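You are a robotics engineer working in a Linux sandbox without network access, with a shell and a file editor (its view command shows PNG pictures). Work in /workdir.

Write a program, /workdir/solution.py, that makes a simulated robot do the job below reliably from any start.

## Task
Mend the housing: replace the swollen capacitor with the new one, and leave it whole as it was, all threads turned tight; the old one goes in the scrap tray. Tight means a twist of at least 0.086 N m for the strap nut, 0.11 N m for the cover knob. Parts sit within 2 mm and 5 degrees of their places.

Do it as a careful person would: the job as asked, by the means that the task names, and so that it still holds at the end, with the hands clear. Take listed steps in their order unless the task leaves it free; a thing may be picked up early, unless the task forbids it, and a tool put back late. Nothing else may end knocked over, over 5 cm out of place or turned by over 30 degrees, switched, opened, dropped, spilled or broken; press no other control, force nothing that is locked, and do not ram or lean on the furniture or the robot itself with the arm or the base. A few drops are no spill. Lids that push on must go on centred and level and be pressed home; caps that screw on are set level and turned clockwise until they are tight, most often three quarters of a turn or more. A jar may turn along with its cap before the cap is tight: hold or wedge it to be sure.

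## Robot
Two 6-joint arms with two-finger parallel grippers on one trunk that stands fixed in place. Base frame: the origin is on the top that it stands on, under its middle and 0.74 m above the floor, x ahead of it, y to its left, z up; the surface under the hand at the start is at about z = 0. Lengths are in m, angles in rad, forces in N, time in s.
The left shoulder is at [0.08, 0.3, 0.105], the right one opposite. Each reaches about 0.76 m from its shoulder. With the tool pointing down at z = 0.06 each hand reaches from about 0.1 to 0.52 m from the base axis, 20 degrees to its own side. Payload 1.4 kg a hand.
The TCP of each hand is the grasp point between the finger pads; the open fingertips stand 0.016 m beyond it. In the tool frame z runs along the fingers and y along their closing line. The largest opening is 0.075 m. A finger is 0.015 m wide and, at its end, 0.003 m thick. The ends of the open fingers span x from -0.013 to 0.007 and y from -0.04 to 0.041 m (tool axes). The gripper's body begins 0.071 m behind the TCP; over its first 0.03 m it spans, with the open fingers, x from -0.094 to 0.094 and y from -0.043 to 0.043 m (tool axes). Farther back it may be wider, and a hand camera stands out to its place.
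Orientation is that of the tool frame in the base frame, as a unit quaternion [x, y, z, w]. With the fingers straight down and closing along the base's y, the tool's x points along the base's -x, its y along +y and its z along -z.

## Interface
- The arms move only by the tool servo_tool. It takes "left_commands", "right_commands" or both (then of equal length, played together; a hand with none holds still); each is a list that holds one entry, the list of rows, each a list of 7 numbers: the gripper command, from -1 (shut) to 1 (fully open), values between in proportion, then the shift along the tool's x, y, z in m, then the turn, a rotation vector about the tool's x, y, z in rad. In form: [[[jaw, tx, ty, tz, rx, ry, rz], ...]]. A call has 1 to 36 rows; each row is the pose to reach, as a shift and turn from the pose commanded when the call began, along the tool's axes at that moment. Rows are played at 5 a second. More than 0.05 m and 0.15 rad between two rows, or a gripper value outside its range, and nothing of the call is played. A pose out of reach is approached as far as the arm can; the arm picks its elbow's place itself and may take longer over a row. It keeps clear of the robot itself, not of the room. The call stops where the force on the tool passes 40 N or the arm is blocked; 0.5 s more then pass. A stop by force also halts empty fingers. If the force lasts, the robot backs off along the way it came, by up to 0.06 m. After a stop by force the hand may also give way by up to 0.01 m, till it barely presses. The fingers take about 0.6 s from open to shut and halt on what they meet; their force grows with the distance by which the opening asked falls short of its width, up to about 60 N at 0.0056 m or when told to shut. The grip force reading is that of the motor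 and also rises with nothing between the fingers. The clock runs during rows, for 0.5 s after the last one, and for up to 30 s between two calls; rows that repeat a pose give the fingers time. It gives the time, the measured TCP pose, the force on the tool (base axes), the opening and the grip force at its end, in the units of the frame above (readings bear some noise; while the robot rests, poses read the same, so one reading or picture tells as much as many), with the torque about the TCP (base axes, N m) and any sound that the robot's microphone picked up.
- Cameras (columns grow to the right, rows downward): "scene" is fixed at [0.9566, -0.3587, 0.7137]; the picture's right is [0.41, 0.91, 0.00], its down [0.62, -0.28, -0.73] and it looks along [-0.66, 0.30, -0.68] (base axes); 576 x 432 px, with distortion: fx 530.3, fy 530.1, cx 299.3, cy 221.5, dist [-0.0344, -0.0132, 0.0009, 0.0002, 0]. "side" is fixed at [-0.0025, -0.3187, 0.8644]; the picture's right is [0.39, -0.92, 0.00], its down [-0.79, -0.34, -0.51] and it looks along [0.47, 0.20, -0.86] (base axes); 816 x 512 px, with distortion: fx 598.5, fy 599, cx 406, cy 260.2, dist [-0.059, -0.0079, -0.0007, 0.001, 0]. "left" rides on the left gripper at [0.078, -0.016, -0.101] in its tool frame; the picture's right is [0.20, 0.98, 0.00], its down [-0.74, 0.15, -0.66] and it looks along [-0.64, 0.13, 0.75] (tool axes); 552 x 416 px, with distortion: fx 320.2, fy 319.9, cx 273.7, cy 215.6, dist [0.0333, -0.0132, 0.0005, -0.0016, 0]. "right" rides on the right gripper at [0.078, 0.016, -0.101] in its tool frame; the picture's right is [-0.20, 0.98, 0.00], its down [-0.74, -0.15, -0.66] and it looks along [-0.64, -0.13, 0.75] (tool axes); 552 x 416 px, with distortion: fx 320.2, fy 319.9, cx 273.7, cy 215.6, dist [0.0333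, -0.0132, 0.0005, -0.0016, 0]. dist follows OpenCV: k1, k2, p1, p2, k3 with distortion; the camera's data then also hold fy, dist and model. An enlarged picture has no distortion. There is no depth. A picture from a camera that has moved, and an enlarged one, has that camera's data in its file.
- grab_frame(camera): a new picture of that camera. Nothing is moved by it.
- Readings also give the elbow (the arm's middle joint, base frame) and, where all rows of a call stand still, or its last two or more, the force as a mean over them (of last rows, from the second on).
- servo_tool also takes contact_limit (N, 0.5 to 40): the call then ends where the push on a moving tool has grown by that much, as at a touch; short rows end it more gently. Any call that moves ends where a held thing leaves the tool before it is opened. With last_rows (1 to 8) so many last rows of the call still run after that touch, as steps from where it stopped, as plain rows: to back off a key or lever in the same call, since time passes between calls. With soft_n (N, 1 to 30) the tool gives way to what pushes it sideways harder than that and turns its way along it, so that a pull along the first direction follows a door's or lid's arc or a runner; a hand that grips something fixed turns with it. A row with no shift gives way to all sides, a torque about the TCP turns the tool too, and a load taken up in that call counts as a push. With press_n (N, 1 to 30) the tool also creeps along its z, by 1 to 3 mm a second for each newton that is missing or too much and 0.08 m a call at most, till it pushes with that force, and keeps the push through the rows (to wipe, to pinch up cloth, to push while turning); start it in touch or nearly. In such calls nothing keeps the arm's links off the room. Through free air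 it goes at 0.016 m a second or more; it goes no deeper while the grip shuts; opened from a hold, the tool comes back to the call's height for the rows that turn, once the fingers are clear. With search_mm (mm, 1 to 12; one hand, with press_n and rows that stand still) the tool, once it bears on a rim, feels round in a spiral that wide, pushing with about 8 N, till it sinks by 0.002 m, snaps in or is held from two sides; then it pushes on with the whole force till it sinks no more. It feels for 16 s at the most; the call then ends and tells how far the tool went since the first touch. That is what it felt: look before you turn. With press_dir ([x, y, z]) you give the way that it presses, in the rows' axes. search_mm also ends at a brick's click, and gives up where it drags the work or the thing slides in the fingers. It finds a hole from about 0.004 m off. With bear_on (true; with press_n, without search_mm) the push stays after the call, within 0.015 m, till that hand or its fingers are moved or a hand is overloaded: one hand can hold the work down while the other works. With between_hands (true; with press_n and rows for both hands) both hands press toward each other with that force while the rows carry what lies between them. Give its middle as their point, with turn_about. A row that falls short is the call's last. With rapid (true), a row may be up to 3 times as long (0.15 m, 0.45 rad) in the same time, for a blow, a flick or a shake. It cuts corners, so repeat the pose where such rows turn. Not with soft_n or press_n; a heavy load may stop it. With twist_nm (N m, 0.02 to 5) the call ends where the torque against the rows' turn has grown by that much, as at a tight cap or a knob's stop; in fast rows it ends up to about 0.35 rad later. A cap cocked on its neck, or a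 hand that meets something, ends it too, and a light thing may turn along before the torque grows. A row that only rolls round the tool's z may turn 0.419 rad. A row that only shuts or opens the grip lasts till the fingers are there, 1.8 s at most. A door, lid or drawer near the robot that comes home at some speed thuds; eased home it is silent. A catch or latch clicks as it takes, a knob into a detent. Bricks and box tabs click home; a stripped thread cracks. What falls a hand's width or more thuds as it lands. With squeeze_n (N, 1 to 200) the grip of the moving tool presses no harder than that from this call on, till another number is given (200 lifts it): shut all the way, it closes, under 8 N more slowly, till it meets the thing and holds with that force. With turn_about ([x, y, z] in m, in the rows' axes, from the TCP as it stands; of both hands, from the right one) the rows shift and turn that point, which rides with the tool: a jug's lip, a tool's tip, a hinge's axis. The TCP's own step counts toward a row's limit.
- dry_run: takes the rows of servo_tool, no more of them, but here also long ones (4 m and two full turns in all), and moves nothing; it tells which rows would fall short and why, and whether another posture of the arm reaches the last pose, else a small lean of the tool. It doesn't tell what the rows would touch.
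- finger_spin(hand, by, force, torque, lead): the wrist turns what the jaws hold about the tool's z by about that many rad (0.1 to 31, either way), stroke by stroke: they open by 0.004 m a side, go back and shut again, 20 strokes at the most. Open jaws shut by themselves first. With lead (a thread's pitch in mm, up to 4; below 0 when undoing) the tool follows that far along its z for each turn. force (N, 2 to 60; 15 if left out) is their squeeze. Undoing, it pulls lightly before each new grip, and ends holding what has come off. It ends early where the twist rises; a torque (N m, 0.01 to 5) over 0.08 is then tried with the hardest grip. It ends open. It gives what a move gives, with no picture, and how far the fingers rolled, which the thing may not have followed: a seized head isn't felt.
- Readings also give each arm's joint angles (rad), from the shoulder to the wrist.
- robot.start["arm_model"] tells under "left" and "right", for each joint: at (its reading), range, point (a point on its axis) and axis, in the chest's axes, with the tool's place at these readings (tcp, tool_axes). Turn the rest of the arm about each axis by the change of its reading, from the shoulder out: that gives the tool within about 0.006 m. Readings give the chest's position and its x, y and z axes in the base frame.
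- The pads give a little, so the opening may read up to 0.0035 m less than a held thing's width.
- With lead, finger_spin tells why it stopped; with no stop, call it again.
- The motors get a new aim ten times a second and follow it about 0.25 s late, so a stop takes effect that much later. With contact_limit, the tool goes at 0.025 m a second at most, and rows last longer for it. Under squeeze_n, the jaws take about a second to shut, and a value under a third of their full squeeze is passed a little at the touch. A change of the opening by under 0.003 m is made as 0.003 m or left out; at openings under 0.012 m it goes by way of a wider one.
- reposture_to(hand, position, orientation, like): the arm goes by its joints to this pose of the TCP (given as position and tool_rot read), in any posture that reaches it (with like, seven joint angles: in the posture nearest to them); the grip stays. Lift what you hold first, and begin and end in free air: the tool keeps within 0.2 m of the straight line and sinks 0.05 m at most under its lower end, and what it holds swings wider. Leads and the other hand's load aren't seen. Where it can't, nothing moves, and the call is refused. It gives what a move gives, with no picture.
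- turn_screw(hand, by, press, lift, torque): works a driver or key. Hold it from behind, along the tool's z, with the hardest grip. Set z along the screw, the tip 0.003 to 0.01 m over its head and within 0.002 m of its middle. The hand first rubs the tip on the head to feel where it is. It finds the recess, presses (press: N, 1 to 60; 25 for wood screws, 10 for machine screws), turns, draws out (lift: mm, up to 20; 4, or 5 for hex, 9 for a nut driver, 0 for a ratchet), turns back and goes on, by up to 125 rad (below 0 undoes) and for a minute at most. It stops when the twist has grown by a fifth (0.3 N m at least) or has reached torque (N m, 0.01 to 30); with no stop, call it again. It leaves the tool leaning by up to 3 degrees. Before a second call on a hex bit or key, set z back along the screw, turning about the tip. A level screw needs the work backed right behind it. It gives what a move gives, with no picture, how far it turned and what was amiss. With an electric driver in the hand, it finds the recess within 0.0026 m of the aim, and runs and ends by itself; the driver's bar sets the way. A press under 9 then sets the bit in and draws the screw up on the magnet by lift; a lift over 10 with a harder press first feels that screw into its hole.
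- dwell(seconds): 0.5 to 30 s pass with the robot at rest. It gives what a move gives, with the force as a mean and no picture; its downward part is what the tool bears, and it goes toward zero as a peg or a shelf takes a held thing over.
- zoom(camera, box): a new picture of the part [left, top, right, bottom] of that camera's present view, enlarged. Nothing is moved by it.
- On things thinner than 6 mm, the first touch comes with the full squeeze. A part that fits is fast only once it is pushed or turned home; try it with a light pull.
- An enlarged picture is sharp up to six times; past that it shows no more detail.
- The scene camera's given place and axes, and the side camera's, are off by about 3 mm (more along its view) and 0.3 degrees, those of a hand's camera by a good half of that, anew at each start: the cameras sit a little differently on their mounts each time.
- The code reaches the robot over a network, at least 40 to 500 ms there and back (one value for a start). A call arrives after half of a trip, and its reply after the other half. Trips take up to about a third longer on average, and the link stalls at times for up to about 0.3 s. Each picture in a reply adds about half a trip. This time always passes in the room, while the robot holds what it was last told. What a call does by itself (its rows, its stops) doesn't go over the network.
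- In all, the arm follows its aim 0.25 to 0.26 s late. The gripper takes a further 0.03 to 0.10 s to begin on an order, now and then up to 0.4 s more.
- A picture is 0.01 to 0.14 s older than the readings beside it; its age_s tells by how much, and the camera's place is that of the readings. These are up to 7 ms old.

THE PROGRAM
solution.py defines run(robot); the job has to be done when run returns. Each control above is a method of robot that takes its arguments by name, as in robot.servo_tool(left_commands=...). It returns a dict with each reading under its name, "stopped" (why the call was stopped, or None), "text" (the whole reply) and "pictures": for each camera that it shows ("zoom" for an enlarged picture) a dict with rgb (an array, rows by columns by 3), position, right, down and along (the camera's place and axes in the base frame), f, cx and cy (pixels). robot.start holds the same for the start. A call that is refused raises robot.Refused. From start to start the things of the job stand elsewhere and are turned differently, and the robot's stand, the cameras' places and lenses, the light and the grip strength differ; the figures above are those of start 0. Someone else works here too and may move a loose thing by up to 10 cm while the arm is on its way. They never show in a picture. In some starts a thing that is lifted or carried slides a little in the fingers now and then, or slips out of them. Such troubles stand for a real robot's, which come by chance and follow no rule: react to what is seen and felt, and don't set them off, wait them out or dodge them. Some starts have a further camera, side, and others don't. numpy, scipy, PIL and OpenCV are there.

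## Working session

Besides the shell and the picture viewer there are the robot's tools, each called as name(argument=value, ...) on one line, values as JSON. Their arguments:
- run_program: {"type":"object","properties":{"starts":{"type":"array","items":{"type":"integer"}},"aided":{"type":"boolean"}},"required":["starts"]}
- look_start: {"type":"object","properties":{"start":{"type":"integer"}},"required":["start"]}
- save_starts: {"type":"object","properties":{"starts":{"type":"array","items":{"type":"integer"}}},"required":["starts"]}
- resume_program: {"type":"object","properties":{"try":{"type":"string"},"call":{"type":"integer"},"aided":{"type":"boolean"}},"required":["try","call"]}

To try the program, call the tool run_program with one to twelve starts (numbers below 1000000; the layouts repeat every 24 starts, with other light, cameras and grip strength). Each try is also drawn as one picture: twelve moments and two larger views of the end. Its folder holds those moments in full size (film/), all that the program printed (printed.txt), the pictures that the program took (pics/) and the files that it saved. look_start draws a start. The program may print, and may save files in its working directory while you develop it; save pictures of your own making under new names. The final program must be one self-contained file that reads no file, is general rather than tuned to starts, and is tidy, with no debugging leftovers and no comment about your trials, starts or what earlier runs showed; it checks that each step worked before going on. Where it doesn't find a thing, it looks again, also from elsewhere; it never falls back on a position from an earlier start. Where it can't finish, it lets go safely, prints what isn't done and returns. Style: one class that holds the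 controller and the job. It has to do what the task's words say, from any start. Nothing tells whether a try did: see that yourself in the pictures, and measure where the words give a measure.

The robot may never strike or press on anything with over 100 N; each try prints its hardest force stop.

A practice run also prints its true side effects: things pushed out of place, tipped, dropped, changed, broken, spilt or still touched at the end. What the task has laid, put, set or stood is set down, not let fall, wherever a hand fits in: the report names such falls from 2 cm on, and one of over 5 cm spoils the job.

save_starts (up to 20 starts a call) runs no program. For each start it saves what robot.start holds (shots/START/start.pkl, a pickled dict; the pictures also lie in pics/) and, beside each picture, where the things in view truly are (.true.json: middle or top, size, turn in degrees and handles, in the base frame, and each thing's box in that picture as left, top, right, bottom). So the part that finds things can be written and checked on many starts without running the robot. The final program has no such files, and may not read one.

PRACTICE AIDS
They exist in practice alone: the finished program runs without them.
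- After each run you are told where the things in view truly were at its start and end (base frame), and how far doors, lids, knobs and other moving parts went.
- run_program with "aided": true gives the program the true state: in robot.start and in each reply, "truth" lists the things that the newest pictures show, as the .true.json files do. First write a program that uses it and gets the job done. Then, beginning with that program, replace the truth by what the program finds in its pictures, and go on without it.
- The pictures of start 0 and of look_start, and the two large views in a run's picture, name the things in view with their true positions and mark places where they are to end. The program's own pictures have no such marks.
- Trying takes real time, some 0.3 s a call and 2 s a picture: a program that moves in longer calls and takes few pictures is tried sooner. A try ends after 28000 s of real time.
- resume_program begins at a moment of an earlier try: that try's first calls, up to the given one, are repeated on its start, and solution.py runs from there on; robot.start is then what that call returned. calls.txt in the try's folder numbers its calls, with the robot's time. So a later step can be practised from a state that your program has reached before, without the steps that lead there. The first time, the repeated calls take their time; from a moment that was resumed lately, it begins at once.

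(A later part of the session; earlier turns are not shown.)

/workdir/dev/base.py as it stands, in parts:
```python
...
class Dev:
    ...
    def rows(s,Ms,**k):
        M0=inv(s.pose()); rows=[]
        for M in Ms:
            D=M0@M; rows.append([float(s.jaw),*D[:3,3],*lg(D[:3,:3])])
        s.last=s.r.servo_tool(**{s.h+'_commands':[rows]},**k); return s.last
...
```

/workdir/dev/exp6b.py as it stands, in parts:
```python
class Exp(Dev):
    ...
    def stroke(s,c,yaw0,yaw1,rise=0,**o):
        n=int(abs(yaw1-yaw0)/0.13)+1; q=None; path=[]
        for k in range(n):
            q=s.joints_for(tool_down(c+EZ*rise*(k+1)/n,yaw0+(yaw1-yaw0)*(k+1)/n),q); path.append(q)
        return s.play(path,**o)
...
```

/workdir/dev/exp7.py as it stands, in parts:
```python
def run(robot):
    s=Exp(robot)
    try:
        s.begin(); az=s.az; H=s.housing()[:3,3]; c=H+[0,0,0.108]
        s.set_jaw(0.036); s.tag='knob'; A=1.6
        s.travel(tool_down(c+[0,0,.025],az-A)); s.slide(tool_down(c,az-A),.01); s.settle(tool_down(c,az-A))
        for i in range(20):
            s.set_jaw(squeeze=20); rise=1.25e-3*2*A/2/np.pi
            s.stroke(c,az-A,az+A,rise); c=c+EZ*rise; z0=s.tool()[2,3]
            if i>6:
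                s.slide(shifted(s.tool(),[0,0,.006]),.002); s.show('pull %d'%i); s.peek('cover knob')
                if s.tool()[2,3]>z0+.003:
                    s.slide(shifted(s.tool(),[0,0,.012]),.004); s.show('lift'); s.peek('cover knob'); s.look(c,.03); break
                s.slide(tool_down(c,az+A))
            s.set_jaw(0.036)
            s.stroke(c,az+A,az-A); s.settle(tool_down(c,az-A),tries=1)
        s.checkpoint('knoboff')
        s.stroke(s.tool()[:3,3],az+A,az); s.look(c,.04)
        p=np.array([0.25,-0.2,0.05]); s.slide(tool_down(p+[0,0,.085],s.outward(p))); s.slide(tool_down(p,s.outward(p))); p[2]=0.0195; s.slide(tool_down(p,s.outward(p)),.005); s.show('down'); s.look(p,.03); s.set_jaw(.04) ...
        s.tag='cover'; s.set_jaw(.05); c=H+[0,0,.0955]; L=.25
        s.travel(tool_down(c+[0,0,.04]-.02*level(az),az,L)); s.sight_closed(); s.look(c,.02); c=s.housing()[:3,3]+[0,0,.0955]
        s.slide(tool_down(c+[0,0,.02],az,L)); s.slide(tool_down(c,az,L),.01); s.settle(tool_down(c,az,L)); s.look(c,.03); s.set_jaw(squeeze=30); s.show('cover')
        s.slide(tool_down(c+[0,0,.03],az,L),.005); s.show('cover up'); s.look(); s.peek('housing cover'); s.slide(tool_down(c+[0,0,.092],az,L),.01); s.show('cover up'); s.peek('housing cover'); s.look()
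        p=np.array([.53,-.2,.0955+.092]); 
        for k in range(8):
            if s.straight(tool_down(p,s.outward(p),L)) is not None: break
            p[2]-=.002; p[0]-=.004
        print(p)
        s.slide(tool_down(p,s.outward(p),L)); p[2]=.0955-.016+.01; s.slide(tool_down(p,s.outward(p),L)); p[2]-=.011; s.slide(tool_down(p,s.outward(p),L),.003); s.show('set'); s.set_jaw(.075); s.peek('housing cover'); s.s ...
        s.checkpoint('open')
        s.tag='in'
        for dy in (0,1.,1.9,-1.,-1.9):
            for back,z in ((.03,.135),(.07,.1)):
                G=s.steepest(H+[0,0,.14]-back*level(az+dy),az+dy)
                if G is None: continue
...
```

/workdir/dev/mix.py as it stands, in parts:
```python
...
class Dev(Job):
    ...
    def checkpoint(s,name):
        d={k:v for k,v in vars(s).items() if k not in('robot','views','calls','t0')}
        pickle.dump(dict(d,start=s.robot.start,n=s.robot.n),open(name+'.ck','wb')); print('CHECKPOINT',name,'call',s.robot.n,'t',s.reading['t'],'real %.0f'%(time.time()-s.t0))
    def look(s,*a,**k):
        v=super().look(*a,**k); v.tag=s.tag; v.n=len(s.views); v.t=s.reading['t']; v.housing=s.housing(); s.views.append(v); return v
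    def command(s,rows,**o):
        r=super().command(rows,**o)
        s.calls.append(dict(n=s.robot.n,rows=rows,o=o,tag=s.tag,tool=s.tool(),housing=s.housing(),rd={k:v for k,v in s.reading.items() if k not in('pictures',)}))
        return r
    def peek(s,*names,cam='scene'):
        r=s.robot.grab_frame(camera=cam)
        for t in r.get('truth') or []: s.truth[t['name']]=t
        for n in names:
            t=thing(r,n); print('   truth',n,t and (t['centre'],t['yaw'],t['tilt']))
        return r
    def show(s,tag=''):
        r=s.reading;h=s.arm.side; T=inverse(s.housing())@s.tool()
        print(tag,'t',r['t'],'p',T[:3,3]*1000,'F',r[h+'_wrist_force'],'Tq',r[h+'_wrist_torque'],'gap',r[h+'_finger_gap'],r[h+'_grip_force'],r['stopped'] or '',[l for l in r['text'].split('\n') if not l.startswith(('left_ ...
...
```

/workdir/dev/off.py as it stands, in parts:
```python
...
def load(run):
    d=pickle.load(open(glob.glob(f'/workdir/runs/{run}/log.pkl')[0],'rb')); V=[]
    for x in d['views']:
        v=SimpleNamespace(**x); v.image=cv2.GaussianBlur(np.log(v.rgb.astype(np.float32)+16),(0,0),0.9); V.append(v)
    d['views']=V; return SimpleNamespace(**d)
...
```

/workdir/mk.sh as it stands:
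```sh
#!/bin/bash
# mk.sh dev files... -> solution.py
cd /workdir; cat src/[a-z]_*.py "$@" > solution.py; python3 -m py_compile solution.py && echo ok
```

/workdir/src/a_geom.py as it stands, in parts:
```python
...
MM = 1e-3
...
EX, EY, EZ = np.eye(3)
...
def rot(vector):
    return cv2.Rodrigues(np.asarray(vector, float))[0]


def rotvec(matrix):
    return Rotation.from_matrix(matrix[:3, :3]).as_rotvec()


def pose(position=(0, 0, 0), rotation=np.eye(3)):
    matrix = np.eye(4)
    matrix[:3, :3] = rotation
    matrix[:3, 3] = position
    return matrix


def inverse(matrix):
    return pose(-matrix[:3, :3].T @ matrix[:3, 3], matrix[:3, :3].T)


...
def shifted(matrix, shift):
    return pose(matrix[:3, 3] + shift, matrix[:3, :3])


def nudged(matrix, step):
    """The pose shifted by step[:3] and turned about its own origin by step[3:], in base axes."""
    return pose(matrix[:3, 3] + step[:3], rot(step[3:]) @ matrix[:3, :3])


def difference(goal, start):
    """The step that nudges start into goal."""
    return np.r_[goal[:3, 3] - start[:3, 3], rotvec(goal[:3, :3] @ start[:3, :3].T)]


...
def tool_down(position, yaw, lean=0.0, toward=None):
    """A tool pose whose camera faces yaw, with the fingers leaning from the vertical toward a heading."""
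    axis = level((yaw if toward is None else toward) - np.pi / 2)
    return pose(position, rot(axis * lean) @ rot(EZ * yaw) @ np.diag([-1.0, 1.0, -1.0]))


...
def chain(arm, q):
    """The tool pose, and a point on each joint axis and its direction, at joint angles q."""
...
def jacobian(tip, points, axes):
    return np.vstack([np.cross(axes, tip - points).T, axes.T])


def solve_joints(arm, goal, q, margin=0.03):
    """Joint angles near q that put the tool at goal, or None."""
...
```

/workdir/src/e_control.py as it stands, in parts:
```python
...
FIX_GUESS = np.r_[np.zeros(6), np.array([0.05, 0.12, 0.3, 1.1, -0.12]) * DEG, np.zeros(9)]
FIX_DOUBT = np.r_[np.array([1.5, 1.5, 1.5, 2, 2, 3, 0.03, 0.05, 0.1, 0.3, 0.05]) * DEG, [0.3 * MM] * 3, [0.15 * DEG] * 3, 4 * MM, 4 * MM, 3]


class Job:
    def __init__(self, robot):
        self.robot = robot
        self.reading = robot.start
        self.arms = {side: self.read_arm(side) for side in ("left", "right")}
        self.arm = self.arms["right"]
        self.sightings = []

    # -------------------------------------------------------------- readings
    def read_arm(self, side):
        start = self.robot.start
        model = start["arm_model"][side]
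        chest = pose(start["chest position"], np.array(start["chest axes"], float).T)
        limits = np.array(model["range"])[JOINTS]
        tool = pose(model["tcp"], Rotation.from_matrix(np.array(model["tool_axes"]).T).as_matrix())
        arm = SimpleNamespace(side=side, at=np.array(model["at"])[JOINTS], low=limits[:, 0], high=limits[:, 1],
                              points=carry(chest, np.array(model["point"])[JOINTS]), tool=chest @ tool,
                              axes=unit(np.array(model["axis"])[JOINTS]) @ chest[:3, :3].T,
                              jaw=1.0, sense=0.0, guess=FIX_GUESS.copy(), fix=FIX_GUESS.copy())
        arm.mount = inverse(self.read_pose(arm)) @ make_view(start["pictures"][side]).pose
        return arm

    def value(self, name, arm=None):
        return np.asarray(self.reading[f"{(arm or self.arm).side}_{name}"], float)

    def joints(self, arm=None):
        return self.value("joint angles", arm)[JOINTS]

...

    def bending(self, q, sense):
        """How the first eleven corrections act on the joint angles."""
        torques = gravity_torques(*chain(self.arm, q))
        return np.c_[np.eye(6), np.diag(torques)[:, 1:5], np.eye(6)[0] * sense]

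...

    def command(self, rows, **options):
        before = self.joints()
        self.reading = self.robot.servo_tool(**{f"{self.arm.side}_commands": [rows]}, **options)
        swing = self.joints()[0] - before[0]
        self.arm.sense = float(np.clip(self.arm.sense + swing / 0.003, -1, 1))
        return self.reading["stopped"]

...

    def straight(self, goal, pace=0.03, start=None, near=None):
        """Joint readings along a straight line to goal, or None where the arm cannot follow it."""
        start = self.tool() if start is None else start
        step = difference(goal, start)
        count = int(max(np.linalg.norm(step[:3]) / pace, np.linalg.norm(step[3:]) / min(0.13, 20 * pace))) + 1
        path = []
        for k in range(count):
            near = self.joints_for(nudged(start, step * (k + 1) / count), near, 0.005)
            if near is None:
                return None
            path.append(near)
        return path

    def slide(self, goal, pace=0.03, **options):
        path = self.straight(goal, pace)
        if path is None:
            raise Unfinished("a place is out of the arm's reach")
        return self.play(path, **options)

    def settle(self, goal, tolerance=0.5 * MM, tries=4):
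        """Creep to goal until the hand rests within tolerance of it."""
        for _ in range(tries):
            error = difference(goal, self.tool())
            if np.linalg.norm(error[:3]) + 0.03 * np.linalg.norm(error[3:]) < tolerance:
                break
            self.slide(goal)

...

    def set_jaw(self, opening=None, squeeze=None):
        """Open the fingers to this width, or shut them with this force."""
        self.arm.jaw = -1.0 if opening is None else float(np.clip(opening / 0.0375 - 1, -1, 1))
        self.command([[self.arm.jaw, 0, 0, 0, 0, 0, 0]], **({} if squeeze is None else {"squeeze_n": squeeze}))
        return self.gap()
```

```bash
cd /workdir && cat > tmp/w2.py <<'E'
exec(open('dev/off.py').read())
d=pickle.load(open(f'runs/{sys.argv[1]}/fine.pkl','rb')); arm=d['arm']; L=d['L']; pr=L[0]
for i,l in enumerate(L):
    t,P,A=chain(arm,l['q']); Jm=jacobian(t[:3,3],P,A); E=difference(l['aim'],l['read'])
    if i<16 or 41<=i<57 or i>=105: print('%-10s %5.1f'%(l['tag'],l['t']),'E',(E*1000).round(1),'s',(np.linalg.solve(Jm,E)*1000).round(0),'moved',((l['read']-pr['read'])[:3,3]*1000).round(1),'F',l['F'])
    pr=l
E
python3 tmp/w2.py 013_start17
```

```text
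go           0.8 E [-1.8  0.7  0.4  0.2 -7.3  2.1] s [  2. -14.  16.  -9.  -0.   0.] moved [0. 0. 0.] F [3.9 0.  1.8]
big          1.6 E [-1.1 -1.7 -2.8  0.2  3.7  0.1] s [-5. -1. 12. -8. -0. -5.] moved [ 2.6 -3.1 -7.8] F [-0.4  1.  -0.1]
bigwait      2.6 E [-0.1 -1.5 -1.6  0.2  1.7  0.1] s [-4.  1.  5. -5. -0. -4.] moved [-1.  -0.2 -1.2] F [-0.9  0.2  0. ]
bigwait      3.7 E [-0.1 -1.4 -1.6  0.2  1.7  0.1] s [-4.  1.  5. -5. -0. -4.] moved [ 0.  -0.1  0. ] F [-0.8  0.1  0.6]
bigwait      4.7 E [-0.1 -1.4 -1.6  0.2  1.7  0.1] s [-4.  1.  5. -5. -0. -4.] moved [0. 0. 0.] F [ 0.2 -0.3  0.8]
bigwait      7.3 E [-0.  -1.4 -1.5  0.2  1.7  0.1] s [-4.  2.  4. -4. -0. -4.] moved [-0.1  0.  -0.1] F [-0.5 -0.6  0.6]
big          8.1 E [-1.5  1.   2.9  0.3 -5.3 -1.9] s [  3. -11.   1.   4.  -0.   5.] moved [-13.4  10.6  16.5] F [ 1.2 -0.2  0.7]
bigwait      9.1 E [-1.5  0.9  2.9  0.3 -5.3 -1.9] s [  2. -11.   1.   4.  -0.   4.] moved [0.  0.1 0. ] F [ 0.1  0.  -0.5]
bigwait     10.2 E [-1.5  0.9  2.9  0.3 -5.3 -1.9] s [  2. -11.   1.   4.  -0.   4.] moved [0. 0. 0.] F [ 0.7 -0.6  0.4]
bigwait     11.2 E [-1.5  0.9  2.9  0.3 -5.3 -1.9] s [  2. -11.   1.   4.  -0.   4.] moved [0. 0. 0.] F [0.7 0.4 0.4]
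bigwait     13.8 E [-1.5  0.8  2.8  0.3 -5.3 -1.9] s [  2. -11.   2.   4.  -0.   4.] moved [0.  0.1 0.1] F [ 1.8 -1.  -0.2]
big         14.6 E [ 1.7 -0.9 -0.3  0.3 -5.3  0.1] s [-3.  1. -2. -5. -0. -3.] moved [11.  -0.3 -5.8] F [-3.3  0.2 -0.9]
bigwait     15.6 E [ 1.8 -0.8 -0.3  0.3 -5.3  2.1] s [-2.  2. -2. -5. -0. -4.] moved [-0.1 -0.1  0. ] F [-1.9 -0.3 -0.6]
bigwait     16.7 E [ 1.7 -0.8 -0.4  0.3 -5.3  2.1] s [-2.  1. -1. -5. -0. -4.] moved [0.1 0.  0.1] F [-1.5  0.6 -0.9]
bigwait     17.8 E [ 1.7 -0.8 -0.4  0.3 -5.3  2.1] s [-2.  1. -1. -5. -0. -4.] moved [0. 0. 0.] F [-2.  -1.   0.5]
bigwait     20.3 E [ 1.6 -0.8 -0.4  0.3 -4.3  2.1] s [-2.  2. -2. -4. -0. -4.] moved [0.1 0.  0. ] F [-1.1  0.1 -0.3]
back        53.7 E [ 0.8 -0.9 -0.8  0.2 -0.3  0.1] s [-3.  3. -1. -3. -0. -3.] moved [ 7.9 -2.8  0. ] F [-1.8  0.3  0.5]
backwait    55.7 E [ 0.8 -0.9 -0.8  0.2 -0.3  0.1] s [-3.  3. -1. -3. -0. -3.] moved [0. 0. 0.] F [-1.4  0.8 -0.8]
small       56.9 E [ 1.1 -0.9 -1.1  0.2 -0.3  0.1] s [-3.  4. -1. -3. -0. -3.] moved [0. 0. 0.] F [-1.4 -0.5 -0.6]
small       58.1 E [ 1.  -0.8 -1.2  0.1  1.7  0.1] s [-2.  6. -2. -2. -0. -3.] moved [ 0.4  0.  -0.1] F [-0.6 -0.1 -0.8]
small       59.2 E [ 1.3 -0.8 -1.5  0.1  1.7  0.1] s [-2.  7. -3. -2. -0. -2.] moved [0. 0. 0.] F [-0.3  0.2  0.5]
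small       60.4 E [ 1.4 -0.8 -1.4  0.2 -2.3  0.1] s [-2.  3.  1. -6. -0. -2.] moved [ 0.2  0.  -0.3] F [ 0.3 -0.1 -1.2]
small       61.6 E [ 1.5 -0.7 -0.2  0.2 -3.3  0.1] s [-2.  3. -4. -2. -0. -2.] moved [ 0.2  0.  -1.5] F [-1.8  0.  -0.6]
small       62.8 E [ 1.7 -0.7 -0.4  0.2 -3.3  0.1] s [-2.  4. -4. -3. -0. -2.] moved [0.1 0.  0. ] F [-1.2  0.3 -0.6]
back        63.5 E [ 0.2 -0.6  0.8  0.2 -5.3  2.1] s [-2. -4.  2. -3. -0. -4.] moved [-0.3 -0.3  0.3] F [1.5 0.4 0.2]
backwait    65.6 E [ 0.2 -0.6  0.8  0.2 -5.3  2.1] s [-2. -4.  2. -3. -0. -4.] moved [0. 0. 0.] F [ 0.4 -0.5 -0.3]
small       66.8 E [-0.2 -0.8  0.9  0.2 -5.3  2.1] s [-2. -6.  3. -3. -0. -4.] moved [0. 0. 0.] F [0.7 0.5 0.4]
small       67.9 E [-0.5 -0.7  0.9  0.2 -5.3  2.1] s [-2. -7.  5. -3. -0. -4.] moved [ 0.  -0.2  0.1] F [ 0.5 -0.1 -1. ]
small       69.1 E [-0.9 -0.9  1.   0.2 -5.3  2.1] s [-2. -8.  6. -3. -0. -4.] moved [0. 0. 0.] F [ 2.1  0.7 -0.7]
small       70.3 E [-0.1 -0.8  0.8  0.2 -7.3  1.1] s [-2. -7.  5. -5. -0. -3.] moved [-1.1 -0.3  0.2] F [0.8 0.2 0.1]
small       71.4 E [-0.5 -1.   0.9  0.2 -7.3  1.1] s [-3. -9.  7. -5. -0. -4.] moved [0. 0. 0.] F [0.9 0.7 0.5]
small       72.6 E [-0.2 -0.8  1.5  0.2 -7.3  1.1] s [-2. -8.  3. -2. -0. -3.] moved [-0.6 -0.3 -0.5] F [1.2 0.9 0.5]
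dither     134.2 E [ 1.2  0.9  1.4 -1.8 -0.3 -1.9] s [  3.   5. -11.   7.   2.   5.] moved [-10.    7.6   5.5] F [-3.5 -0.3 -2. ]
ditherwait 135.8 E [ 1.3  1.3  1.4  0.1  1.7 -1.9] s [  3.   7. -14.   9.  -0.   5.] moved [-0.1 -0.4  0. ] F [-0.7 -0.3 -0.4]
dither     138.2 E [ 2.2  1.5  1.1  2.2 -1.2 -1.9] s [  3.   7. -14.   5.  -2.   5.] moved [  2.8   0.8 -17.2] F [-0.3 -0.8 -0.9]
ditherwait 139.7 E [ 2.1  1.6  1.1  2.2 -1.2 -1.9] s [  3.   7. -14.   5.  -2.   5.] moved [ 0.1 -0.1  0. ] F [ 0.1 -0.1  0.5]
dither     142.1 E [ 2.2  1.6  0.5  2.2 -0.3  0.1] s [  4.   8. -12.   4.  -2.   4.] moved [  2.3 -17.4  10. ] F [ 0.4 -0.4 -0.2]
ditherwait 143.6 E [ 2.1  1.5  0.5  2.2 -0.3  0.1] s [  3.   8. -12.   4.  -2.   3.] moved [0.1 0.1 0. ] F [ 0.8  0.5 -0.1]
dither     146.2 E [ 1.8  1.2  1.6  2.2 -1.3  3.1] s [  3.   6. -14.   7.  -2.  -0.] moved [ 11.3   2.2 -10.7] F [-4.2  0.7 -2.3]
ditherwait 147.8 E [ 2.   1.3  1.5  0.2 -1.3  2.1] s [  4.   6. -15.   7.  -0.   2.] moved [-0.2 -0.1  0.1] F [ 0.   0.2 -0.4]
dither     150.2 E [ 1.9  1.5  1.7  3.1 -3.3  0. ] s [  3.   4. -12.   5.  -3.   3.] moved [-9.3 -0.9  0.8] F [-2.5 -0.2 -0.9]
ditherwait 151.7 E [1.8 1.7 1.6 2.2 0.7 0.1] s [  4.   7. -16.   9.  -2.   4.] moved [ 0.1 -0.2  0.1] F [-0.2  0.9 -0.1]
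dither     154.1 E [ 0.9  1.3  1.   0.2  2.7 -1.9] s [  3.   6. -12.   8.  -0.   5.] moved [ 5.1  2.8 14.5] F [1.6 0.2 1.6]
ditherwait 155.6 E [0.9 1.5 1.1 0.2 2.7 0.1] s [  4.   6. -12.   9.  -0.   4.] moved [ 0.  -0.2 -0.1] F [1.4 0.  0.2]
dither     158.0 E [ 1.5  1.7  0.8  0.2 -0.3  0.1] s [  5.   6. -10.   4.  -0.   5.] moved [-9.7 15.2 -7. ] F [ 0.2 -0.5  0. ]
ditherwait 159.5 E [ 1.5  1.6  0.8  0.2 -0.3  0.1] s [  4.   6. -10.   4.  -0.   4.] moved [0.  0.1 0. ] F [ 0.9 -0.6  0. ]
dither     161.9 E [ 1.9  1.2  1.6  2.2 -2.3  0. ] s [  2.   6. -14.   6.  -2.   2.] moved [-2.7 -7.1 12.7] F [-0.6 -0.3 -1.4]
ditherwait 163.5 E [ 1.8  1.2  1.6  2.2 -2.3  0. ] s [  2.   5. -13.   6.  -2.   2.] moved [0.1 0.  0. ] F [-0.7  0.5 -0.5]
```

```bash
cd /workdir && cat > tmp/w3.py <<'E'
exec(open('dev/off.py').read())
for run in ('013_start17','013_start4'):
    d=pickle.load(open(f'runs/{run}/fine.pkl','rb')); arm=d['arm']; L=d['L']
    for l in L:
        t,P,A=chain(arm,l['q']); l['J']=Jm=jacobian(t[:3,3],P,A); l['E']=difference(l['aim'],l['read']); l['s']=np.linalg.solve(Jm,l['E'])*1000
    print(run)
    for i,l in enumerate(L):
        if l['tag']=='big': print('dq',(np.linalg.solve(l['J'],difference(l['aim'],L[i-1]['aim']))*1000).round(0),'s0',l['s'].round(0),'s1',L[i+1]['s'].round(0),'s4',L[i+4]['s'].round(0))
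    for tag in('bigwait','small','dither','ditherwait'):
        X=np.array([l['E'] for l in L if l['tag']==tag])*1000; S=np.array([l['s'] for l in L if l['tag']==tag]); print(tag,X.mean(0)[:3],X.std(0)[:3],S.mean(0).round(1),S.min(0).round(0),S.max(0).round(0))
E
python3 tmp/w3.py
```

```text
013_start17
dq [-16.  14.  25. -39.  -0. -16.] s0 [-5. -1. 12. -8. -0. -5.] s1 [-4.  1.  5. -5. -0. -4.] s4 [-4.  2.  4. -4. -0. -4.]
dq [ 39. -56. -11.  67.  -0.  39.] s0 [  3. -11.   1.   4.  -0.   5.] s1 [  2. -11.   1.   4.  -0.   4.] s4 [  2. -11.   2.   4.  -0.   4.]
dq [ -7.  56. -39. -17.   0.  -7.] s0 [-3.  1. -2. -5. -0. -3.] s1 [-2.  2. -2. -5. -0. -4.] s4 [-2.  2. -2. -4. -0. -4.]
dq [  5.  33.   7. -40.   0.   5.] s0 [ 1.  4.  2. -3. -0.  1.] s1 [-0.  3.  3. -5. -0.  2.] s4 [-0.  4.  2. -4. -0.  2.]
dq [-52.  -5. -63.  68.   0. -52.] s0 [ -3.  -3. -10.   6.  -0.  -5.] s1 [ -3.  -1. -11.   8.  -0.  -5.] s4 [-3. -2. -9.  7. -0. -5.]
dq [ 59. -62.  97. -36.  -0.  59.] s0 [ 1. -9.  8. -4. -0.  1.] s1 [  2. -10.   7.  -5.  -0.   3.] s4 [  1. -10.   8.  -6.  -0.   3.]
dq [-31.  13.  32. -45.  -0. -31.] s0 [-5. -0. 12. -9. -0. -5.] s1 [-4. -0. 12. -9. -0. -5.] s4 [-4.  0. 11. -8. -0. -4.]
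dq [ 18. -17. -38.  54.  -0.  18.] s0 [  0. -12.   1.  -2.  -0.   0.] s1 [  1. -10.  -0.   1.  -0.   1.] s4 [  1. -10.   0.   0.  -0.   3.]
bigwait [-0.08 -0.38  0.37] [0.9  0.89 2.19] [-1.1 -3.1  1.9 -2.  -0.2 -0.9] [ -4. -11. -11.  -9.  -0.  -5.] [ 2.  4. 12.  8. -0.  4.]
small [0.82 0.38 0.56] [0.88 0.9  0.77] [ 1.1  0.2 -3.  -0.4 -0.2  0.4] [ -3.  -9. -13.  -6.  -0.  -4.] [ 5.  8.  8.  5. -0.  6.]
dither [1.71 1.36 1.21] [0.43 0.25 0.4 ] [  3.2   5.9 -12.6   5.9  -1.3   3.6] [  2.   4. -14.   4.  -3.  -0.] [  5.   8. -10.   8.   2.   5.]
ditherwait [1.7  1.46 1.2 ] [0.39 0.16 0.37] [  3.6   6.6 -13.2   6.6  -1.2   3.8] [  2.   5. -16.   4.  -2.   2.] [  4.   8. -10.   9.  -0.   5.]
013_start4
dq [ 15.  14.  24. -39.   0.  15.] s0 [  9.  -2.  17. -10.   5.  11.] s1 [  9.  -2.  16. -11.   5.  11.] s4 [  9.  -1.  15. -10.   5.  11.]
dq [-39. -56. -11.  68.  -0. -39.] s0 [-1. -7.  6.  2.  4.  1.] s1 [ 0. -8.  5.  1.  4.  0.] s4 [ 1. -7.  5.  1.  4.  1.]
dq [  6.  56. -39. -17.  -0.   6.] s0 [ 4.  5. -8. -2.  4.  6.] s1 [ 3.  4. -6. -5.  4.  5.] s4 [ 3.  5. -7. -3.  4.  5.]
dq [ -5.  33.   7. -40.  -0.  -5.] s0 [ 1.  8. -1. -5.  4.  1.] s1 [ 1.  8. -1. -5.  4.  1.] s4 [ 1.  7. -0. -6.  4.  1.]
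dq [ 52.  -4. -64.  68.  -0.  52.] s0 [  8.   2. -13.   6.   5.   8.] s1 [  7.   2. -13.   6.   5.   9.] s4 [  7.   2. -11.   5.   5.   9.]
dq [-59. -63.  99. -36.   0. -59.] s0 [-1. -4. -3.  0.  4. -1.] s1 [-0. -5. -3. -1.  4.  1.] s4 [ 0. -5. -3. -1.  4.  1.]
dq [ 31.  14.  31. -45.   0.  31.] s0 [ 8.  7. -4.  1.  4. 10.] s1 [ 7.  7. -8.  1.  4.  9.] s4 [ 7.  8. -9.  2.  4.  9.]
dq [-17. -17. -37.  54.   0. -17.] s0 [  4.  -8. -11.   4.   4.   4.] s1 [  3.  -5. -14.   8.   4.   5.] s4 [  4.  -5. -12.   7.   4.   4.]
bigwait [ 0.81 -0.78  0.45] [1.42 1.16 2.32] [ 4.   0.2 -2.8 -0.7  4.   5.2] [ -0.  -8. -14. -11.   4.   0.] [ 9.  8. 16.  8.  5. 11.]
small [0.67 0.74 0.58] [0.93 0.79 0.89] [-0.4  0.3 -3.2  0.5  3.9  0.8] [ -3.  -9. -13.  -5.   4.  -3.] [ 9. 12.  6.  7.  5.  9.]
dither [1.71 2.18 1.05] [1.01 0.68 0.59] [ -5.9   4.4 -10.2   3.6   0.8  -6.3] [-10.   2. -17.  -3.  -0. -10.] [-4. 10. -4. 11.  4. -3.]
ditherwait [1.59 2.24 1.01] [0.97 0.6  0.58] [ -5.9   4.4 -10.    3.8   1.3  -6. ] [ -9.   2. -16.  -3.  -0.  -9.] [-4.  9. -4. 11.  4. -3.]
```

```bash
cd /workdir && cat >> tmp/w3.py <<'E'
for i,l in enumerate(L[40:]):
    if l['tag']!='backwait': print('%-10s'%l['tag'],'aim',((l['aim']-L[0]['aim'])[:3,3]*1000).round(1),'read',((l['read']-L[0]['aim'])[:3,3]*1000).round(1),'s',l['s'].round(0),(l['J'].T@np.r_[l['F'],l['T']]).round(1))
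E
python3 tmp/w3.py | tail -n 72 | awk 'NR<=30 || NR>50'
```

```text
back       aim [0. 0. 0.] read [-0.7  2.6  0.6] s [ 9.  5. -4.  1.  4.  9.] [-0.2  0.5  1.4  0.9  0.1 -0.1]
small      aim [ 0.3  0.  -0.3] read [-0.6  2.6  0.6] s [ 9.  8. -6.  3.  4.  9.] [ 0.  -0.1  0.2  0.3 -0.   0. ]
small      aim [ 0.6  0.1 -0.5] read [-0.7  1.3  0.1] s [  5.  12. -12.   7.   4.   6.] [-0.3 -0.   0.5  0.5  0.1 -0. ]
small      aim [ 0.9  0.1 -0.8] read [ 0.3  0.5 -0.6] s [ 3.  6. -7.  4.  4.  5.] [-0.   0.1  0.1 -0.1  0.1 -0. ]
small      aim [ 1.2  0.1 -1. ] read [ 0.4  0.3 -0.7] s [ 2.  7. -7.  4.  4.  4.] [ 0.1 -0.1  0.1  0.2 -0.  -0. ]
small      aim [ 1.5  0.2 -1.3] read [ 0.8  0.3 -1.4] s [ 2.  6. -7.  5.  4.  6.] [ 0.1  0.2  0.7  0.4 -0.  -0. ]
small      aim [ 1.8  0.2 -1.5] read [ 1.   0.6 -1.8] s [ 3.  4. -6.  3.  4.  5.] [ 0.1  0.   0.4  0.4 -0.  -0. ]
back       aim [0. 0. 0.] read [ 0.7  0.4 -1.6] s [ 3. -4. -1.  4.  4.  3.] [ 0.  -0.2 -0.1  0.   0.   0. ]
small      aim [-0.4 -0.2  0.1] read [ 0.4 -0.1 -1.4] s [ 2. -4. -1.  3.  4.  4.] [-0.1 -0.2 -0.2 -0.1  0.   0. ]
small      aim [-0.7 -0.3  0.2] read [-0.1 -0.5 -1.3] s [ 1. -4. -1.  4.  4.  3.] [-0.3 -0.5 -0.6 -0.2  0.1 -0.1]
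small      aim [-1.1 -0.5  0.3] read [-0.1 -0.5 -1.3] s [ 2. -5.  0.  4.  4.  4.] [-0.2 -0.2 -0.5 -0.3  0.1 -0. ]
small      aim [-1.4 -0.7  0.3] read [-0.1 -0.5 -1.3] s [ 2. -6.  2.  3.  4.  4.] [ 0.1 -0.1 -0.2 -0.1 -0.   0. ]
small      aim [-1.8 -0.9  0.4] read [-0.5 -0.9 -0.6] s [ 2. -8.  6. -1.  5.  3.] [ 0.   0.  -0.4 -0.3 -0.   0. ]
small      aim [-2.1 -1.   0.5] read [-1.1 -2.2 -0.4] s [-2. -8.  6. -2.  5.  3.] [-0.  -0.2 -0.5 -0.3  0.  -0. ]
back       aim [0. 0. 0.] read [-1.2 -1.4 -0.5] s [-2.  1. -4. -1.  5. -2.] [ 0.1  0.2  0.1 -0.  -0.1  0. ]
small      aim [-0.4 -0.1 -0.1] read [-1.2 -1.4 -0.5] s [-2. -1. -1. -2.  5. -2.] [-0.   0.2  0.7  0.5  0.  -0. ]
small      aim [-0.8 -0.2 -0.1] read [-1.2 -1.4 -0.5] s [-1. -2.  1. -3.  5. -1.] [-0.1  0.2  0.3  0.1  0.1 -0.1]
small      aim [-1.2 -0.2 -0.2] read [-1.2 -1.5 -0.4] s [-2. -4.  4. -4.  5.  0.] [-0.2 -0.1 -0.   0.1  0.1 -0. ]
small      aim [-1.5 -0.3 -0.2] read [-1.  -1.6 -0.6] s [-2. -4.  4. -2.  5.  0.] [-0.2 -0.   0.   0.   0.1 -0.1]
small      aim [-1.9 -0.4 -0.3] read [-1.9 -1.1 -1.4] s [-0. -7.  4. -4.  4. -0.] [ 0.1 -0.2 -0.3 -0.2 -0.1  0.1]
small      aim [-2.3 -0.5 -0.4] read [-1.9 -1.1 -1.4] s [ 0. -9.  6. -5.  4.  0.] [ 0.1  0.2 -0.1 -0.2 -0.   0. ]
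back       aim [0. 0. 0.] read [-1.2 -1.3 -0.6] s [-2.  3. -6.  1.  4. -2.] [-0.1  0.2  0.3  0.2  0.1  0. ]
small      aim [0.3 0.1 0.2] read [-1.  -1.3 -0.6] s [-2.  3. -8.  2.  4. -2.] [ 0.2  0.   0.3  0.2 -0.1  0. ]
small      aim [0.6 0.3 0.4] read [ 0.2 -0.7  1.1] s [-1.  4. -2.  1.  4. -0.] [ 0.2  0.3  0.7  0.4 -0.1  0.1]
small      aim [1.  0.4 0.6] read [ 0.2 -0.7  1.1] s [-1.  6. -5.  2.  4. -0.] [-0.   0.   0.2  0.1  0.   0. ]
small      aim [1.3 0.5 0.8] read [-0.1 -0.3  1.5] s [-1.  6. -5. -0.  4. -1.] [ 0.   0.1  0.4  0.3 -0.   0. ]
small      aim [1.6 0.6 1. ] read [-0.1 -0.3  1.5] s [-1.  7. -8.  1.  4. -1.] [ 0.1  0.2  0.3  0.2 -0.1  0. ]
small      aim [1.9 0.8 1.3] read [ 0.8 -0.8  1.5] s [-3.  5. -6.  1.  4. -3.] [ 0.1  0.3  0.5  0.2 -0.1  0. ]
back       aim [0. 0. 0.] read [ 0.8 -1.1  1.4] s [-1. -1.  7. -3.  4. -0.] [ 0.  -0.3 -0.3 -0.1 -0.1  0. ]
small      aim [-0.3 -0.1  0.3] read [ 0.7 -1.1  1.4] s [-1. -1.  6. -2.  4. -0.] [-0.1 -0.3 -0.2  0.   0.1  0. ]
small      aim [-0.1  0.2  0.3] read [-1.2 -1.2 -1.2] s [-2. -3. -3. -2.  4. -1.] [-0.1 -0.2 -0.5 -0.3  0.1 -0. ]
small      aim [-0.1  0.5  0.6] read [-2.  -0.6 -0.9] s [-1.  1. -8.  0.  4. -1.] [ 0.  -0.  -0.5 -0.4  0.   0. ]
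small      aim [-0.2  0.7  1. ] read [-2.1 -0.6 -0.9] s [ -2.   1. -10.   2.   4.  -2.] [ 0.1 -0.3 -0.7 -0.5 -0.1  0.1]
small      aim [-0.2  0.9  1.3] read [-2.1 -0.3 -0.9] s [ -2.   0. -11.   3.   4.  -0.] [-0.   0.2  0.1 -0.1 -0.   0. ]
small      aim [-0.3  1.2  1.6] read [-1.9 -0.2 -0.9] s [ -2.   0. -12.   5.   4.  -2.] [ 0.1  0.1  0.1  0.1 -0.1  0. ]
small      aim [-0.3  1.4  1.9] read [-1.9 -0.2 -0.9] s [ -3.   0. -13.   6.   4.  -3.] [-0.   0.2  0.1 -0.  -0.   0. ]
dither     aim [-10.    8.    6.9] read [-10.8   6.2   5.8] s [-5.  3. -8.  5. -0. -9.] [-0.1 -0.5 -0.6 -0.1  0.1 -0. ]
ditherwait aim [-10.    8.    6.9] read [-10.6   5.7   6. ] s [-7.  4. -8.  6. -0. -9.] [-0.1  0.2 -0.3 -0.4  0.1 -0.1]
dither     aim [ -6.3   9.  -10.6] read [ -7.4   7.6 -11.3] s [-4.  5. -9.  5. -0. -4.] [-0.  -0.2 -0.2 -0.   0.  -0. ]
ditherwait aim [ -6.3   9.  -10.6] read [ -7.3   7.6 -11.3] s [-4.  5. -9.  5. -0. -4.] [-0.3 -0.1 -0.3 -0.3  0.1 -0. ]
dither     aim [-3.9 -8.4 -1.2] read [ -6.1 -11.8  -2.7] s [ -9.   5. -13.   5.   2.  -9.] [-0.3  0.6  1.6  1.   0.1 -0. ]
ditherwait aim [-3.9 -8.4 -1.2] read [ -5.9 -11.3  -2.6] s [ -7.   6. -14.   6.   4.  -9.] [ 0.1  0.2  0.2  0.  -0.1  0. ]
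dither     aim [  7.1  -6.5 -10.8] read [  7.1  -8.6 -12.8] s [ -6.   2. -10.  11.  -0. -10.] [ 0.  -0.4 -0.5 -0.2 -0.1  0.1]
ditherwait aim [  7.1  -6.5 -10.8] read [  7.1  -9.  -12.8] s [ -7.   2. -10.  11.  -0.  -9.] [ 0.2 -0.1  0.2  0.4 -0.1  0. ]
dither     aim [-2.3 -7.2 -9.8] read [-4.2 -9.1 -9.9] s [-4.  2. -4. -3.  4. -4.] [ 0.   0.4  0.5  0.1 -0.  -0. ]
ditherwait aim [-2.3 -7.2 -9.8] read [-4.1 -9.1 -9.9] s [-4.  2. -4. -3.  4. -4.] [-0.1 -0.   0.3  0.4  0.   0. ]
dither     aim [ 1.9 -4.8  4.1] read [-1.7 -7.9  3.4] s [-10.  10. -17.   2.  -0.  -7.] [-0.2  0.2  0.6  0.4  0.1 -0.1]
ditherwait aim [ 1.9 -4.8  4.1] read [-1.5 -8.   3.4] s [ -9.   9. -16.   2.   2.  -6.] [-0.   0.2  0.5  0.3 -0.   0. ]
dither     aim [-7.2 10.6 -3.2] read [-9.4  8.3 -3.9] s [ -6.   6. -10.   1.   2.  -6.] [ 0.1  0.3  0.7  0.4 -0.1  0. ]
ditherwait aim [-7.2 10.6 -3.2] read [-9.1  8.3 -3.9] s [-6.  4. -9.  1.  2. -6.] [ 0.1 -0.  -0.1 -0.  -0.1  0.1]
dither     aim [-9.5  3.1 10.3] read [-11.3   1.7   8.7] s [ -5.   2. -10.   2.  -0.  -3.] [ 0.1 -0.  -0.6 -0.5 -0.1 -0. ]
ditherwait aim [-9.5  3.1 10.3] read [-11.4   1.7   8.7] s [ -5.   3. -11.   3.  -0.  -3.] [ 0.2 -0.1 -0.5 -0.4 -0.1  0.1]
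```

```bash
cd /workdir && python3 - <<'E'
s=open('src/e_control.py').read()
a=s.index("    def command(self"); b=s.index("    def straight(self")
s=s[:a]+'''    def command(self, rows, bound=False, **options):
        """Play rows, and keep track of how far each joint's command leads the joint; bound: something holds the hand."""
        arm, before = self.arm, self.fine_joints()
        aim = chain(arm, before + arm.lead)[0] @ pose(rows[-1][1:4], rot(rows[-1][4:]))
        self.reading = self.robot.servo_tool(**{f"{arm.side}_commands": [rows]}, **options)
        after = self.fine_joints()
        arm.sense = float(np.clip(arm.sense + (after[0] - before[0]) / 0.003, -1, 1))
        aimed = None if self.reading["stopped"] else solve_joints(arm, aim, after, -0.1)
        arm.lead = np.zeros(6) if aimed is None else aimed - after
        if not bound:
            arm.lead = np.clip(arm.lead, -SLACK, SLACK)
        return self.reading["stopped"]

    def play(self, path, **options):
        """Move through these joint readings, taking up the joints' slack; gives the reason if the move is cut short."""
        arm = self.arm
        last, lead, poses = self.fine_joints(), np.clip(arm.lead, -SLACK, SLACK), []
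        for q in path:
            lead, last = np.clip(lead + 1.5 * (q - last), -SLACK, SLACK), q
            poses.append(chain(arm, np.clip(q + lead, arm.low, arm.high))[0])
        while poses:
            origin = inverse(chain(arm, self.fine_joints() + arm.lead)[0])
            steps, last = [], np.eye(4)
            while poses and len(steps) < 33 and np.linalg.norm(rotvec(origin @ poses[0])) < 3.0:
                goal = origin @ poses.pop(0)
                step = difference(goal, last)
                count = int(max(np.linalg.norm(step[:3]) / 0.048, np.linalg.norm(step[3:]) / 0.148)) + 1
                steps += [nudged(last, step * (k + 1) / count) for k in range(count)]
                last = goal
            stopped = self.command([[arm.jaw, *step[:3, 3].tolist(), *rotvec(step).tolist()] for step in steps], **options)
            if stopped:
                return stopped
        return None

'''+s[b:]
s=s.replace('''    def bending(self''','''    def fine_joints(self):
        """The joint readings, refined by the finer reading of the hand's position."""
        q = self.joints()
        tool, points, axes = chain(self.arm, q)
        return q + np.linalg.pinv(jacobian(tool[:3, 3], points, axes)[:3], 0.05) @ (self.value("position") - tool[:3, 3])

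    def bending(self''')
s=s.replace("jaw=1.0, sense=0.0,","jaw=1.0, sense=0.0, lead=np.zeros(6),")
s=s.replace('''class Job:''','''SLACK = np.array([3.5, 6.5, 9, 5.5, 2, 4]) * 1e-3  # how far each joint trails its command


class Job:''').replace("4 * MM, 3]\n\n\nSLACK","4 * MM, 3]\nSLACK")
s=s.replace('''    def set_jaw(self, opening=None, squeeze=None):''','''    def set_jaw(self, opening=None, squeeze=None, bound=False):''').replace("0, 0, 0, 0, 0, 0]], **(","0, 0, 0, 0, 0, 0]], bound, **(")
open('src/e_control.py','w').write(s)
s=open('dev/mix.py').read()
s=s.replace("def command(s,rows,**o):\n        r=super().command(rows,**o)","def command(s,rows,bound=False,**o):\n        r=super().command(rows,bound,**o)").replace("tool=s.tool(),","tool=s.tool(),lead=s.arm.lead,")
open('dev/mix.py','w').write(s)
s=open('dev/exp7.py').read()
a=s.index("        for i in range(20)"); b=s.index("        s.checkpoint('knoboff')")
s=s[:a]+'''        for i in range(20):
            s.set_jaw(squeeze=20); rise=1.25e-3*2*A/2/np.pi
            s.stroke(c+EZ*.005*(i>8),az-A,az+A,rise,bound=True); c=c+EZ*rise; s.show('stroke %d'%i)
            if i>8: s.peek('cover knob')
            if s.tool()[2,3]>c[2]+.003 and i>8:
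                s.slide(shifted(s.tool(),[0,0,.012]),.004); s.show('lift'); s.peek('cover knob'); s.look(c,.03); break
            s.slide(tool_down(c,az+A),bound=True); s.set_jaw(0.036)
            s.stroke(c,az+A,az-A); s.show('back'); s.settle(tool_down(c,az-A),tries=1)
'''+s[b:]
s=s.replace("A=1.6","A=1.48")
s=s.replace("p=np.array([.53,-.2,.0955+.092]); ","p=np.array([.40,-.29,.0955+.092]); p=np.array([.51,-.2,.1875])").replace("L=.25","L=.35").replace("p[2]-=.002; p[0]-=.004","p[0]-=.002")
open('dev/exp7.py','w').write(s)
E
cat > tmp/r1.py <<'E'
exec(open('dev/off.py').read())
d=pickle.load(open('runs/012_start16/log.pkl','rb')); arm=d['arm']
for z in (.03,.06,.1,.125,.15,.17,.19,.21):
    row=[]
    for r in np.arange(.14,.56,.04):
        p=arm.points[0]*[1,1,0]+[r,0,z]; ok=[L for L in np.arange(-.6,1.2,.05) if solve_joints(arm,tool_down(p,0,L),arm.at,.05) is not None]
        row.append('%5.2f'%min(ok) if ok else ' --- ')
    print(z,' '.join(row))
print(np.arange(.14,.56,.04))
E
python3 tmp/r1.py
```

```text
0.03 -0.60 -0.60 -0.60 -0.50 -0.40 -0.30 -0.20 -0.10  0.05  0.15  0.35
0.06 -0.60 -0.60 -0.50 -0.40 -0.30 -0.25 -0.15 -0.05  0.10  0.20  0.40
0.1 -0.40 -0.35 -0.30 -0.25 -0.20 -0.10  0.00  0.05  0.15  0.30  0.45
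0.125 -0.20 -0.20 -0.20 -0.15 -0.10 -0.05  0.05  0.15  0.25  0.35  0.50
0.15  0.00 -0.05 -0.05 -0.05  0.00  0.05  0.10  0.20  0.30  0.40  0.55
0.17  0.15  0.05  0.05  0.05  0.05  0.10  0.20  0.25  0.35  0.45  0.60
0.19  0.25  0.15  0.15  0.15  0.15  0.20  0.25  0.30  0.40  0.50  0.65
0.21  0.40  0.30  0.25  0.20  0.25  0.25  0.30  0.35  0.45  0.55  0.70
[0.14 0.18 0.22 0.26 0.3  0.34 0.38 0.42 0.46 0.5  0.54]
```

```bash
cd /workdir && sed -i 's/p=np.array(\[.51,-.2,.1875\])/p=np.array([.49,-.25,.1875])/; s/L=.35/L=.38/' dev/exp7.py && ./mk.sh dev/mix.py dev/exp6b.py dev/exp7.py && python3 - <<'E'
import json,glob,numpy as np
for s in range(24):
    T={}
    for f in glob.glob(f'/workdir/shots/{s}/pics/*.true.json'):
        for t in json.load(open(f))['things']: T[t['name']]=t
    H=np.array(T['brown switch housing']['centre'][:2]); sh=np.array([.06,.3 if H[1]>-0.05 else -.3])
    g=lambda n:(T[n]['centre'],T[n]['yaw']) if n in T else None
    print(s,H,T['brown switch housing']['yaw'],'r %.3f'%np.linalg.norm(H-sh),'cap',g('new capacitor'),'tray',g('scrap tray'),'leaf',g('switch housing leaflet'),'board',g('spares board'))
E
```

```text
ok
0 [ 0.392 -0.092] -34.0 r 0.392 cap ([0.641, -0.089, 0.021], -41.0) tray ([0.198, -0.075, 0.015], 10.0) leaf ([0.487, 0.143, 0.133], -5.0) board ([0.686, -0.095, 0.01], 22.0)
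1 [0.389 0.142] 165.0 r 0.365 cap ([0.177, 0.089, 0.021], 120.0) tray ([0.641, 0.111, 0.015], 171.0) leaf ([0.493, -0.099, 0.133], 179.0) board ([0.187, 0.046, 0.01], -158.0)
2 [ 0.352 -0.219] 27.0 r 0.303 cap ([0.666, -0.16, 0.017], -8.0) tray ([0.151, -0.096, 0.015], -16.0) leaf ([0.492, 0.151, 0.133], 2.0) board ([0.71, -0.092, 0.01], -7.0)
3 [0.427 0.221] -173.0 r 0.375 cap ([0.121, 0.164, 0.016], -79.0) tray ([0.644, 0.054, 0.015], 174.0) leaf ([0.412, -0.138, 0.133], 177.0) board ([0.156, 0.074, 0.01], 170.0)
4 [0.337 0.157] -173.0 r 0.312 cap ([0.192, 0.096, 0.021], -38.0) tray ([0.648, 0.101, 0.015], -180.0) leaf ([0.464, -0.147, 0.133], 168.0) board ([0.147, 0.115, 0.01], -168.0)
5 [0.4   0.244] -154.0 r 0.345 cap ([0.129, 0.097, 0.021], -90.0) tray ([0.69, 0.108, 0.015], 164.0) leaf ([0.509, -0.142, 0.133], -174.0) board ([0.145, 0.061, 0.01], -164.0)
6 [ 0.379 -0.174] 37.0 r 0.343 cap ([0.732, -0.055, 0.023], 148.0) tray ([0.143, -0.122, 0.015], -20.0) leaf ([0.373, 0.124, 0.133], 9.0) board ([0.706, -0.083, 0.01], 22.0)
7 [ 0.4   -0.245] 16.0 r 0.344 cap ([0.653, 0.001, 0.015], 68.0) tray ([0.19, -0.117, 0.015], -13.0) leaf ([0.341, 0.111, 0.133], 4.0) board ([0.67, -0.089, 0.01], -16.0)
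8 [0.205 0.049] 166.0 r 0.290 cap ([-0.107, 0.168, 0.023], 86.0) tray ([0.261, -0.209, 0.015], 122.0) leaf None board None
9 [0.336 0.225] 160.0 r 0.286 cap ([0.139, 0.101, 0.021], 104.0) tray ([0.649, 0.079, 0.015], 167.0) leaf ([0.488, -0.138, 0.133], 174.0) board ([0.143, 0.064, 0.01], -165.0)
10 [0.39  0.241] 148.0 r 0.335 cap ([0.058, 0.106, 0.016], 142.0) tray ([0.637, 0.119, 0.015], 158.0) leaf ([0.465, -0.137, 0.133], -173.0) board ([0.136, 0.074, 0.01], -176.0)
11 [ 0.22  -0.014] -82.0 r 0.352 cap ([0.278, -0.196, 0.021], 25.0) tray ([0.248, 0.389, 0.015], -89.0) leaf ([0.445, 0.042, 0.133], -85.0) board ([0.232, -0.196, 0.01], -93.0)
12 [0.197 0.032] -123.0 r 0.301 cap ([0.267, -0.219, 0.021], 130.0) tray ([0.241, 0.364, 0.015], -79.0) leaf ([0.438, 0.112, 0.133], -92.0) board ([0.227, -0.203, 0.01], -105.0)
13 [0.308 0.154] -159.0 r 0.288 cap ([0.195, 0.159, 0.016], -117.0) tray ([0.693, 0.075, 0.015], 180.0) leaf ([0.392, -0.115, 0.133], 174.0) board ([0.121, 0.087, 0.01], 178.0)
14 [0.375 0.12 ] -108.0 r 0.363 cap ([0.113, -0.002, 0.014], -173.0) tray ([0.663, 0.097, 0.015], -159.0) leaf ([0.508, -0.113, 0.133], 178.0) board ([0.131, 0.077, 0.01], -175.0)
15 [0.354 0.233] 163.0 r 0.302 cap ([0.186, 0.133, 0.021], -84.0) tray ([0.648, 0.092, 0.015], 169.0) leaf ([0.386, -0.114, 0.133], -179.0) board ([0.14, 0.086, 0.01], -180.0)
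16 [ 0.376 -0.137] -17.0 r 0.356 cap ([0.67, -0.077, 0.021], 40.0) tray ([0.13, -0.075, 0.015], -9.0) leaf ([0.406, 0.135, 0.133], 8.0) board ([0.692, -0.102, 0.01], 36.0)
17 [ 0.378 -0.184] 69.0 r 0.338 cap ([0.696, -0.151, 0.013], -2.0) tray ([0.145, -0.111, 0.015], 4.0) leaf ([0.461, 0.14, 0.133], -11.0) board ([0.705, -0.075, 0.01], 0.0)
18 [ 0.365 -0.094] -37.0 r 0.368 cap ([0.678, -0.113, 0.021], -176.0) tray ([0.154, -0.111, 0.015], -13.0) leaf ([0.45, 0.132, 0.133], -4.0) board ([0.616, -0.086, 0.01], 19.0)
19 [ 0.405 -0.245] 20.0 r 0.349 cap ([0.712, -0.16, 0.014], -166.0) tray ([0.209, -0.091, 0.015], -27.0) leaf ([0.467, 0.148, 0.133], 13.0) board ([0.657, -0.094, 0.01], 16.0)
20 [0.217 0.06 ] 150.0 r 0.287 cap ([-0.133, 0.098, 0.021], -120.0) tray ([0.237, -0.227, 0.015], 152.0) leaf None board None
21 [ 0.404 -0.184] 3.0 r 0.363 cap ([0.709, -0.144, 0.01], -88.0) tray ([0.194, -0.117, 0.015], -16.0) leaf ([0.442, 0.129, 0.133], 9.0) board ([0.611, -0.107, 0.01], 11.0)
22 [0.381 0.227] 176.0 r 0.329 cap ([0.149, 0.129, 0.021], 12.0) tray ([0.619, 0.069, 0.015], 153.0) leaf ([0.466, -0.153, 0.133], -177.0) board ([0.162, 0.084, 0.01], -170.0)
23 [ 0.347 -0.234] -7.0 r 0.294 cap ([0.709, -0.121, 0.023], 47.0) tray ([0.18, -0.122, 0.015], -5.0) leaf ([0.334, 0.139, 0.133], 8.0) board ([0.676, -0.11, 0.01], 26.0)
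```

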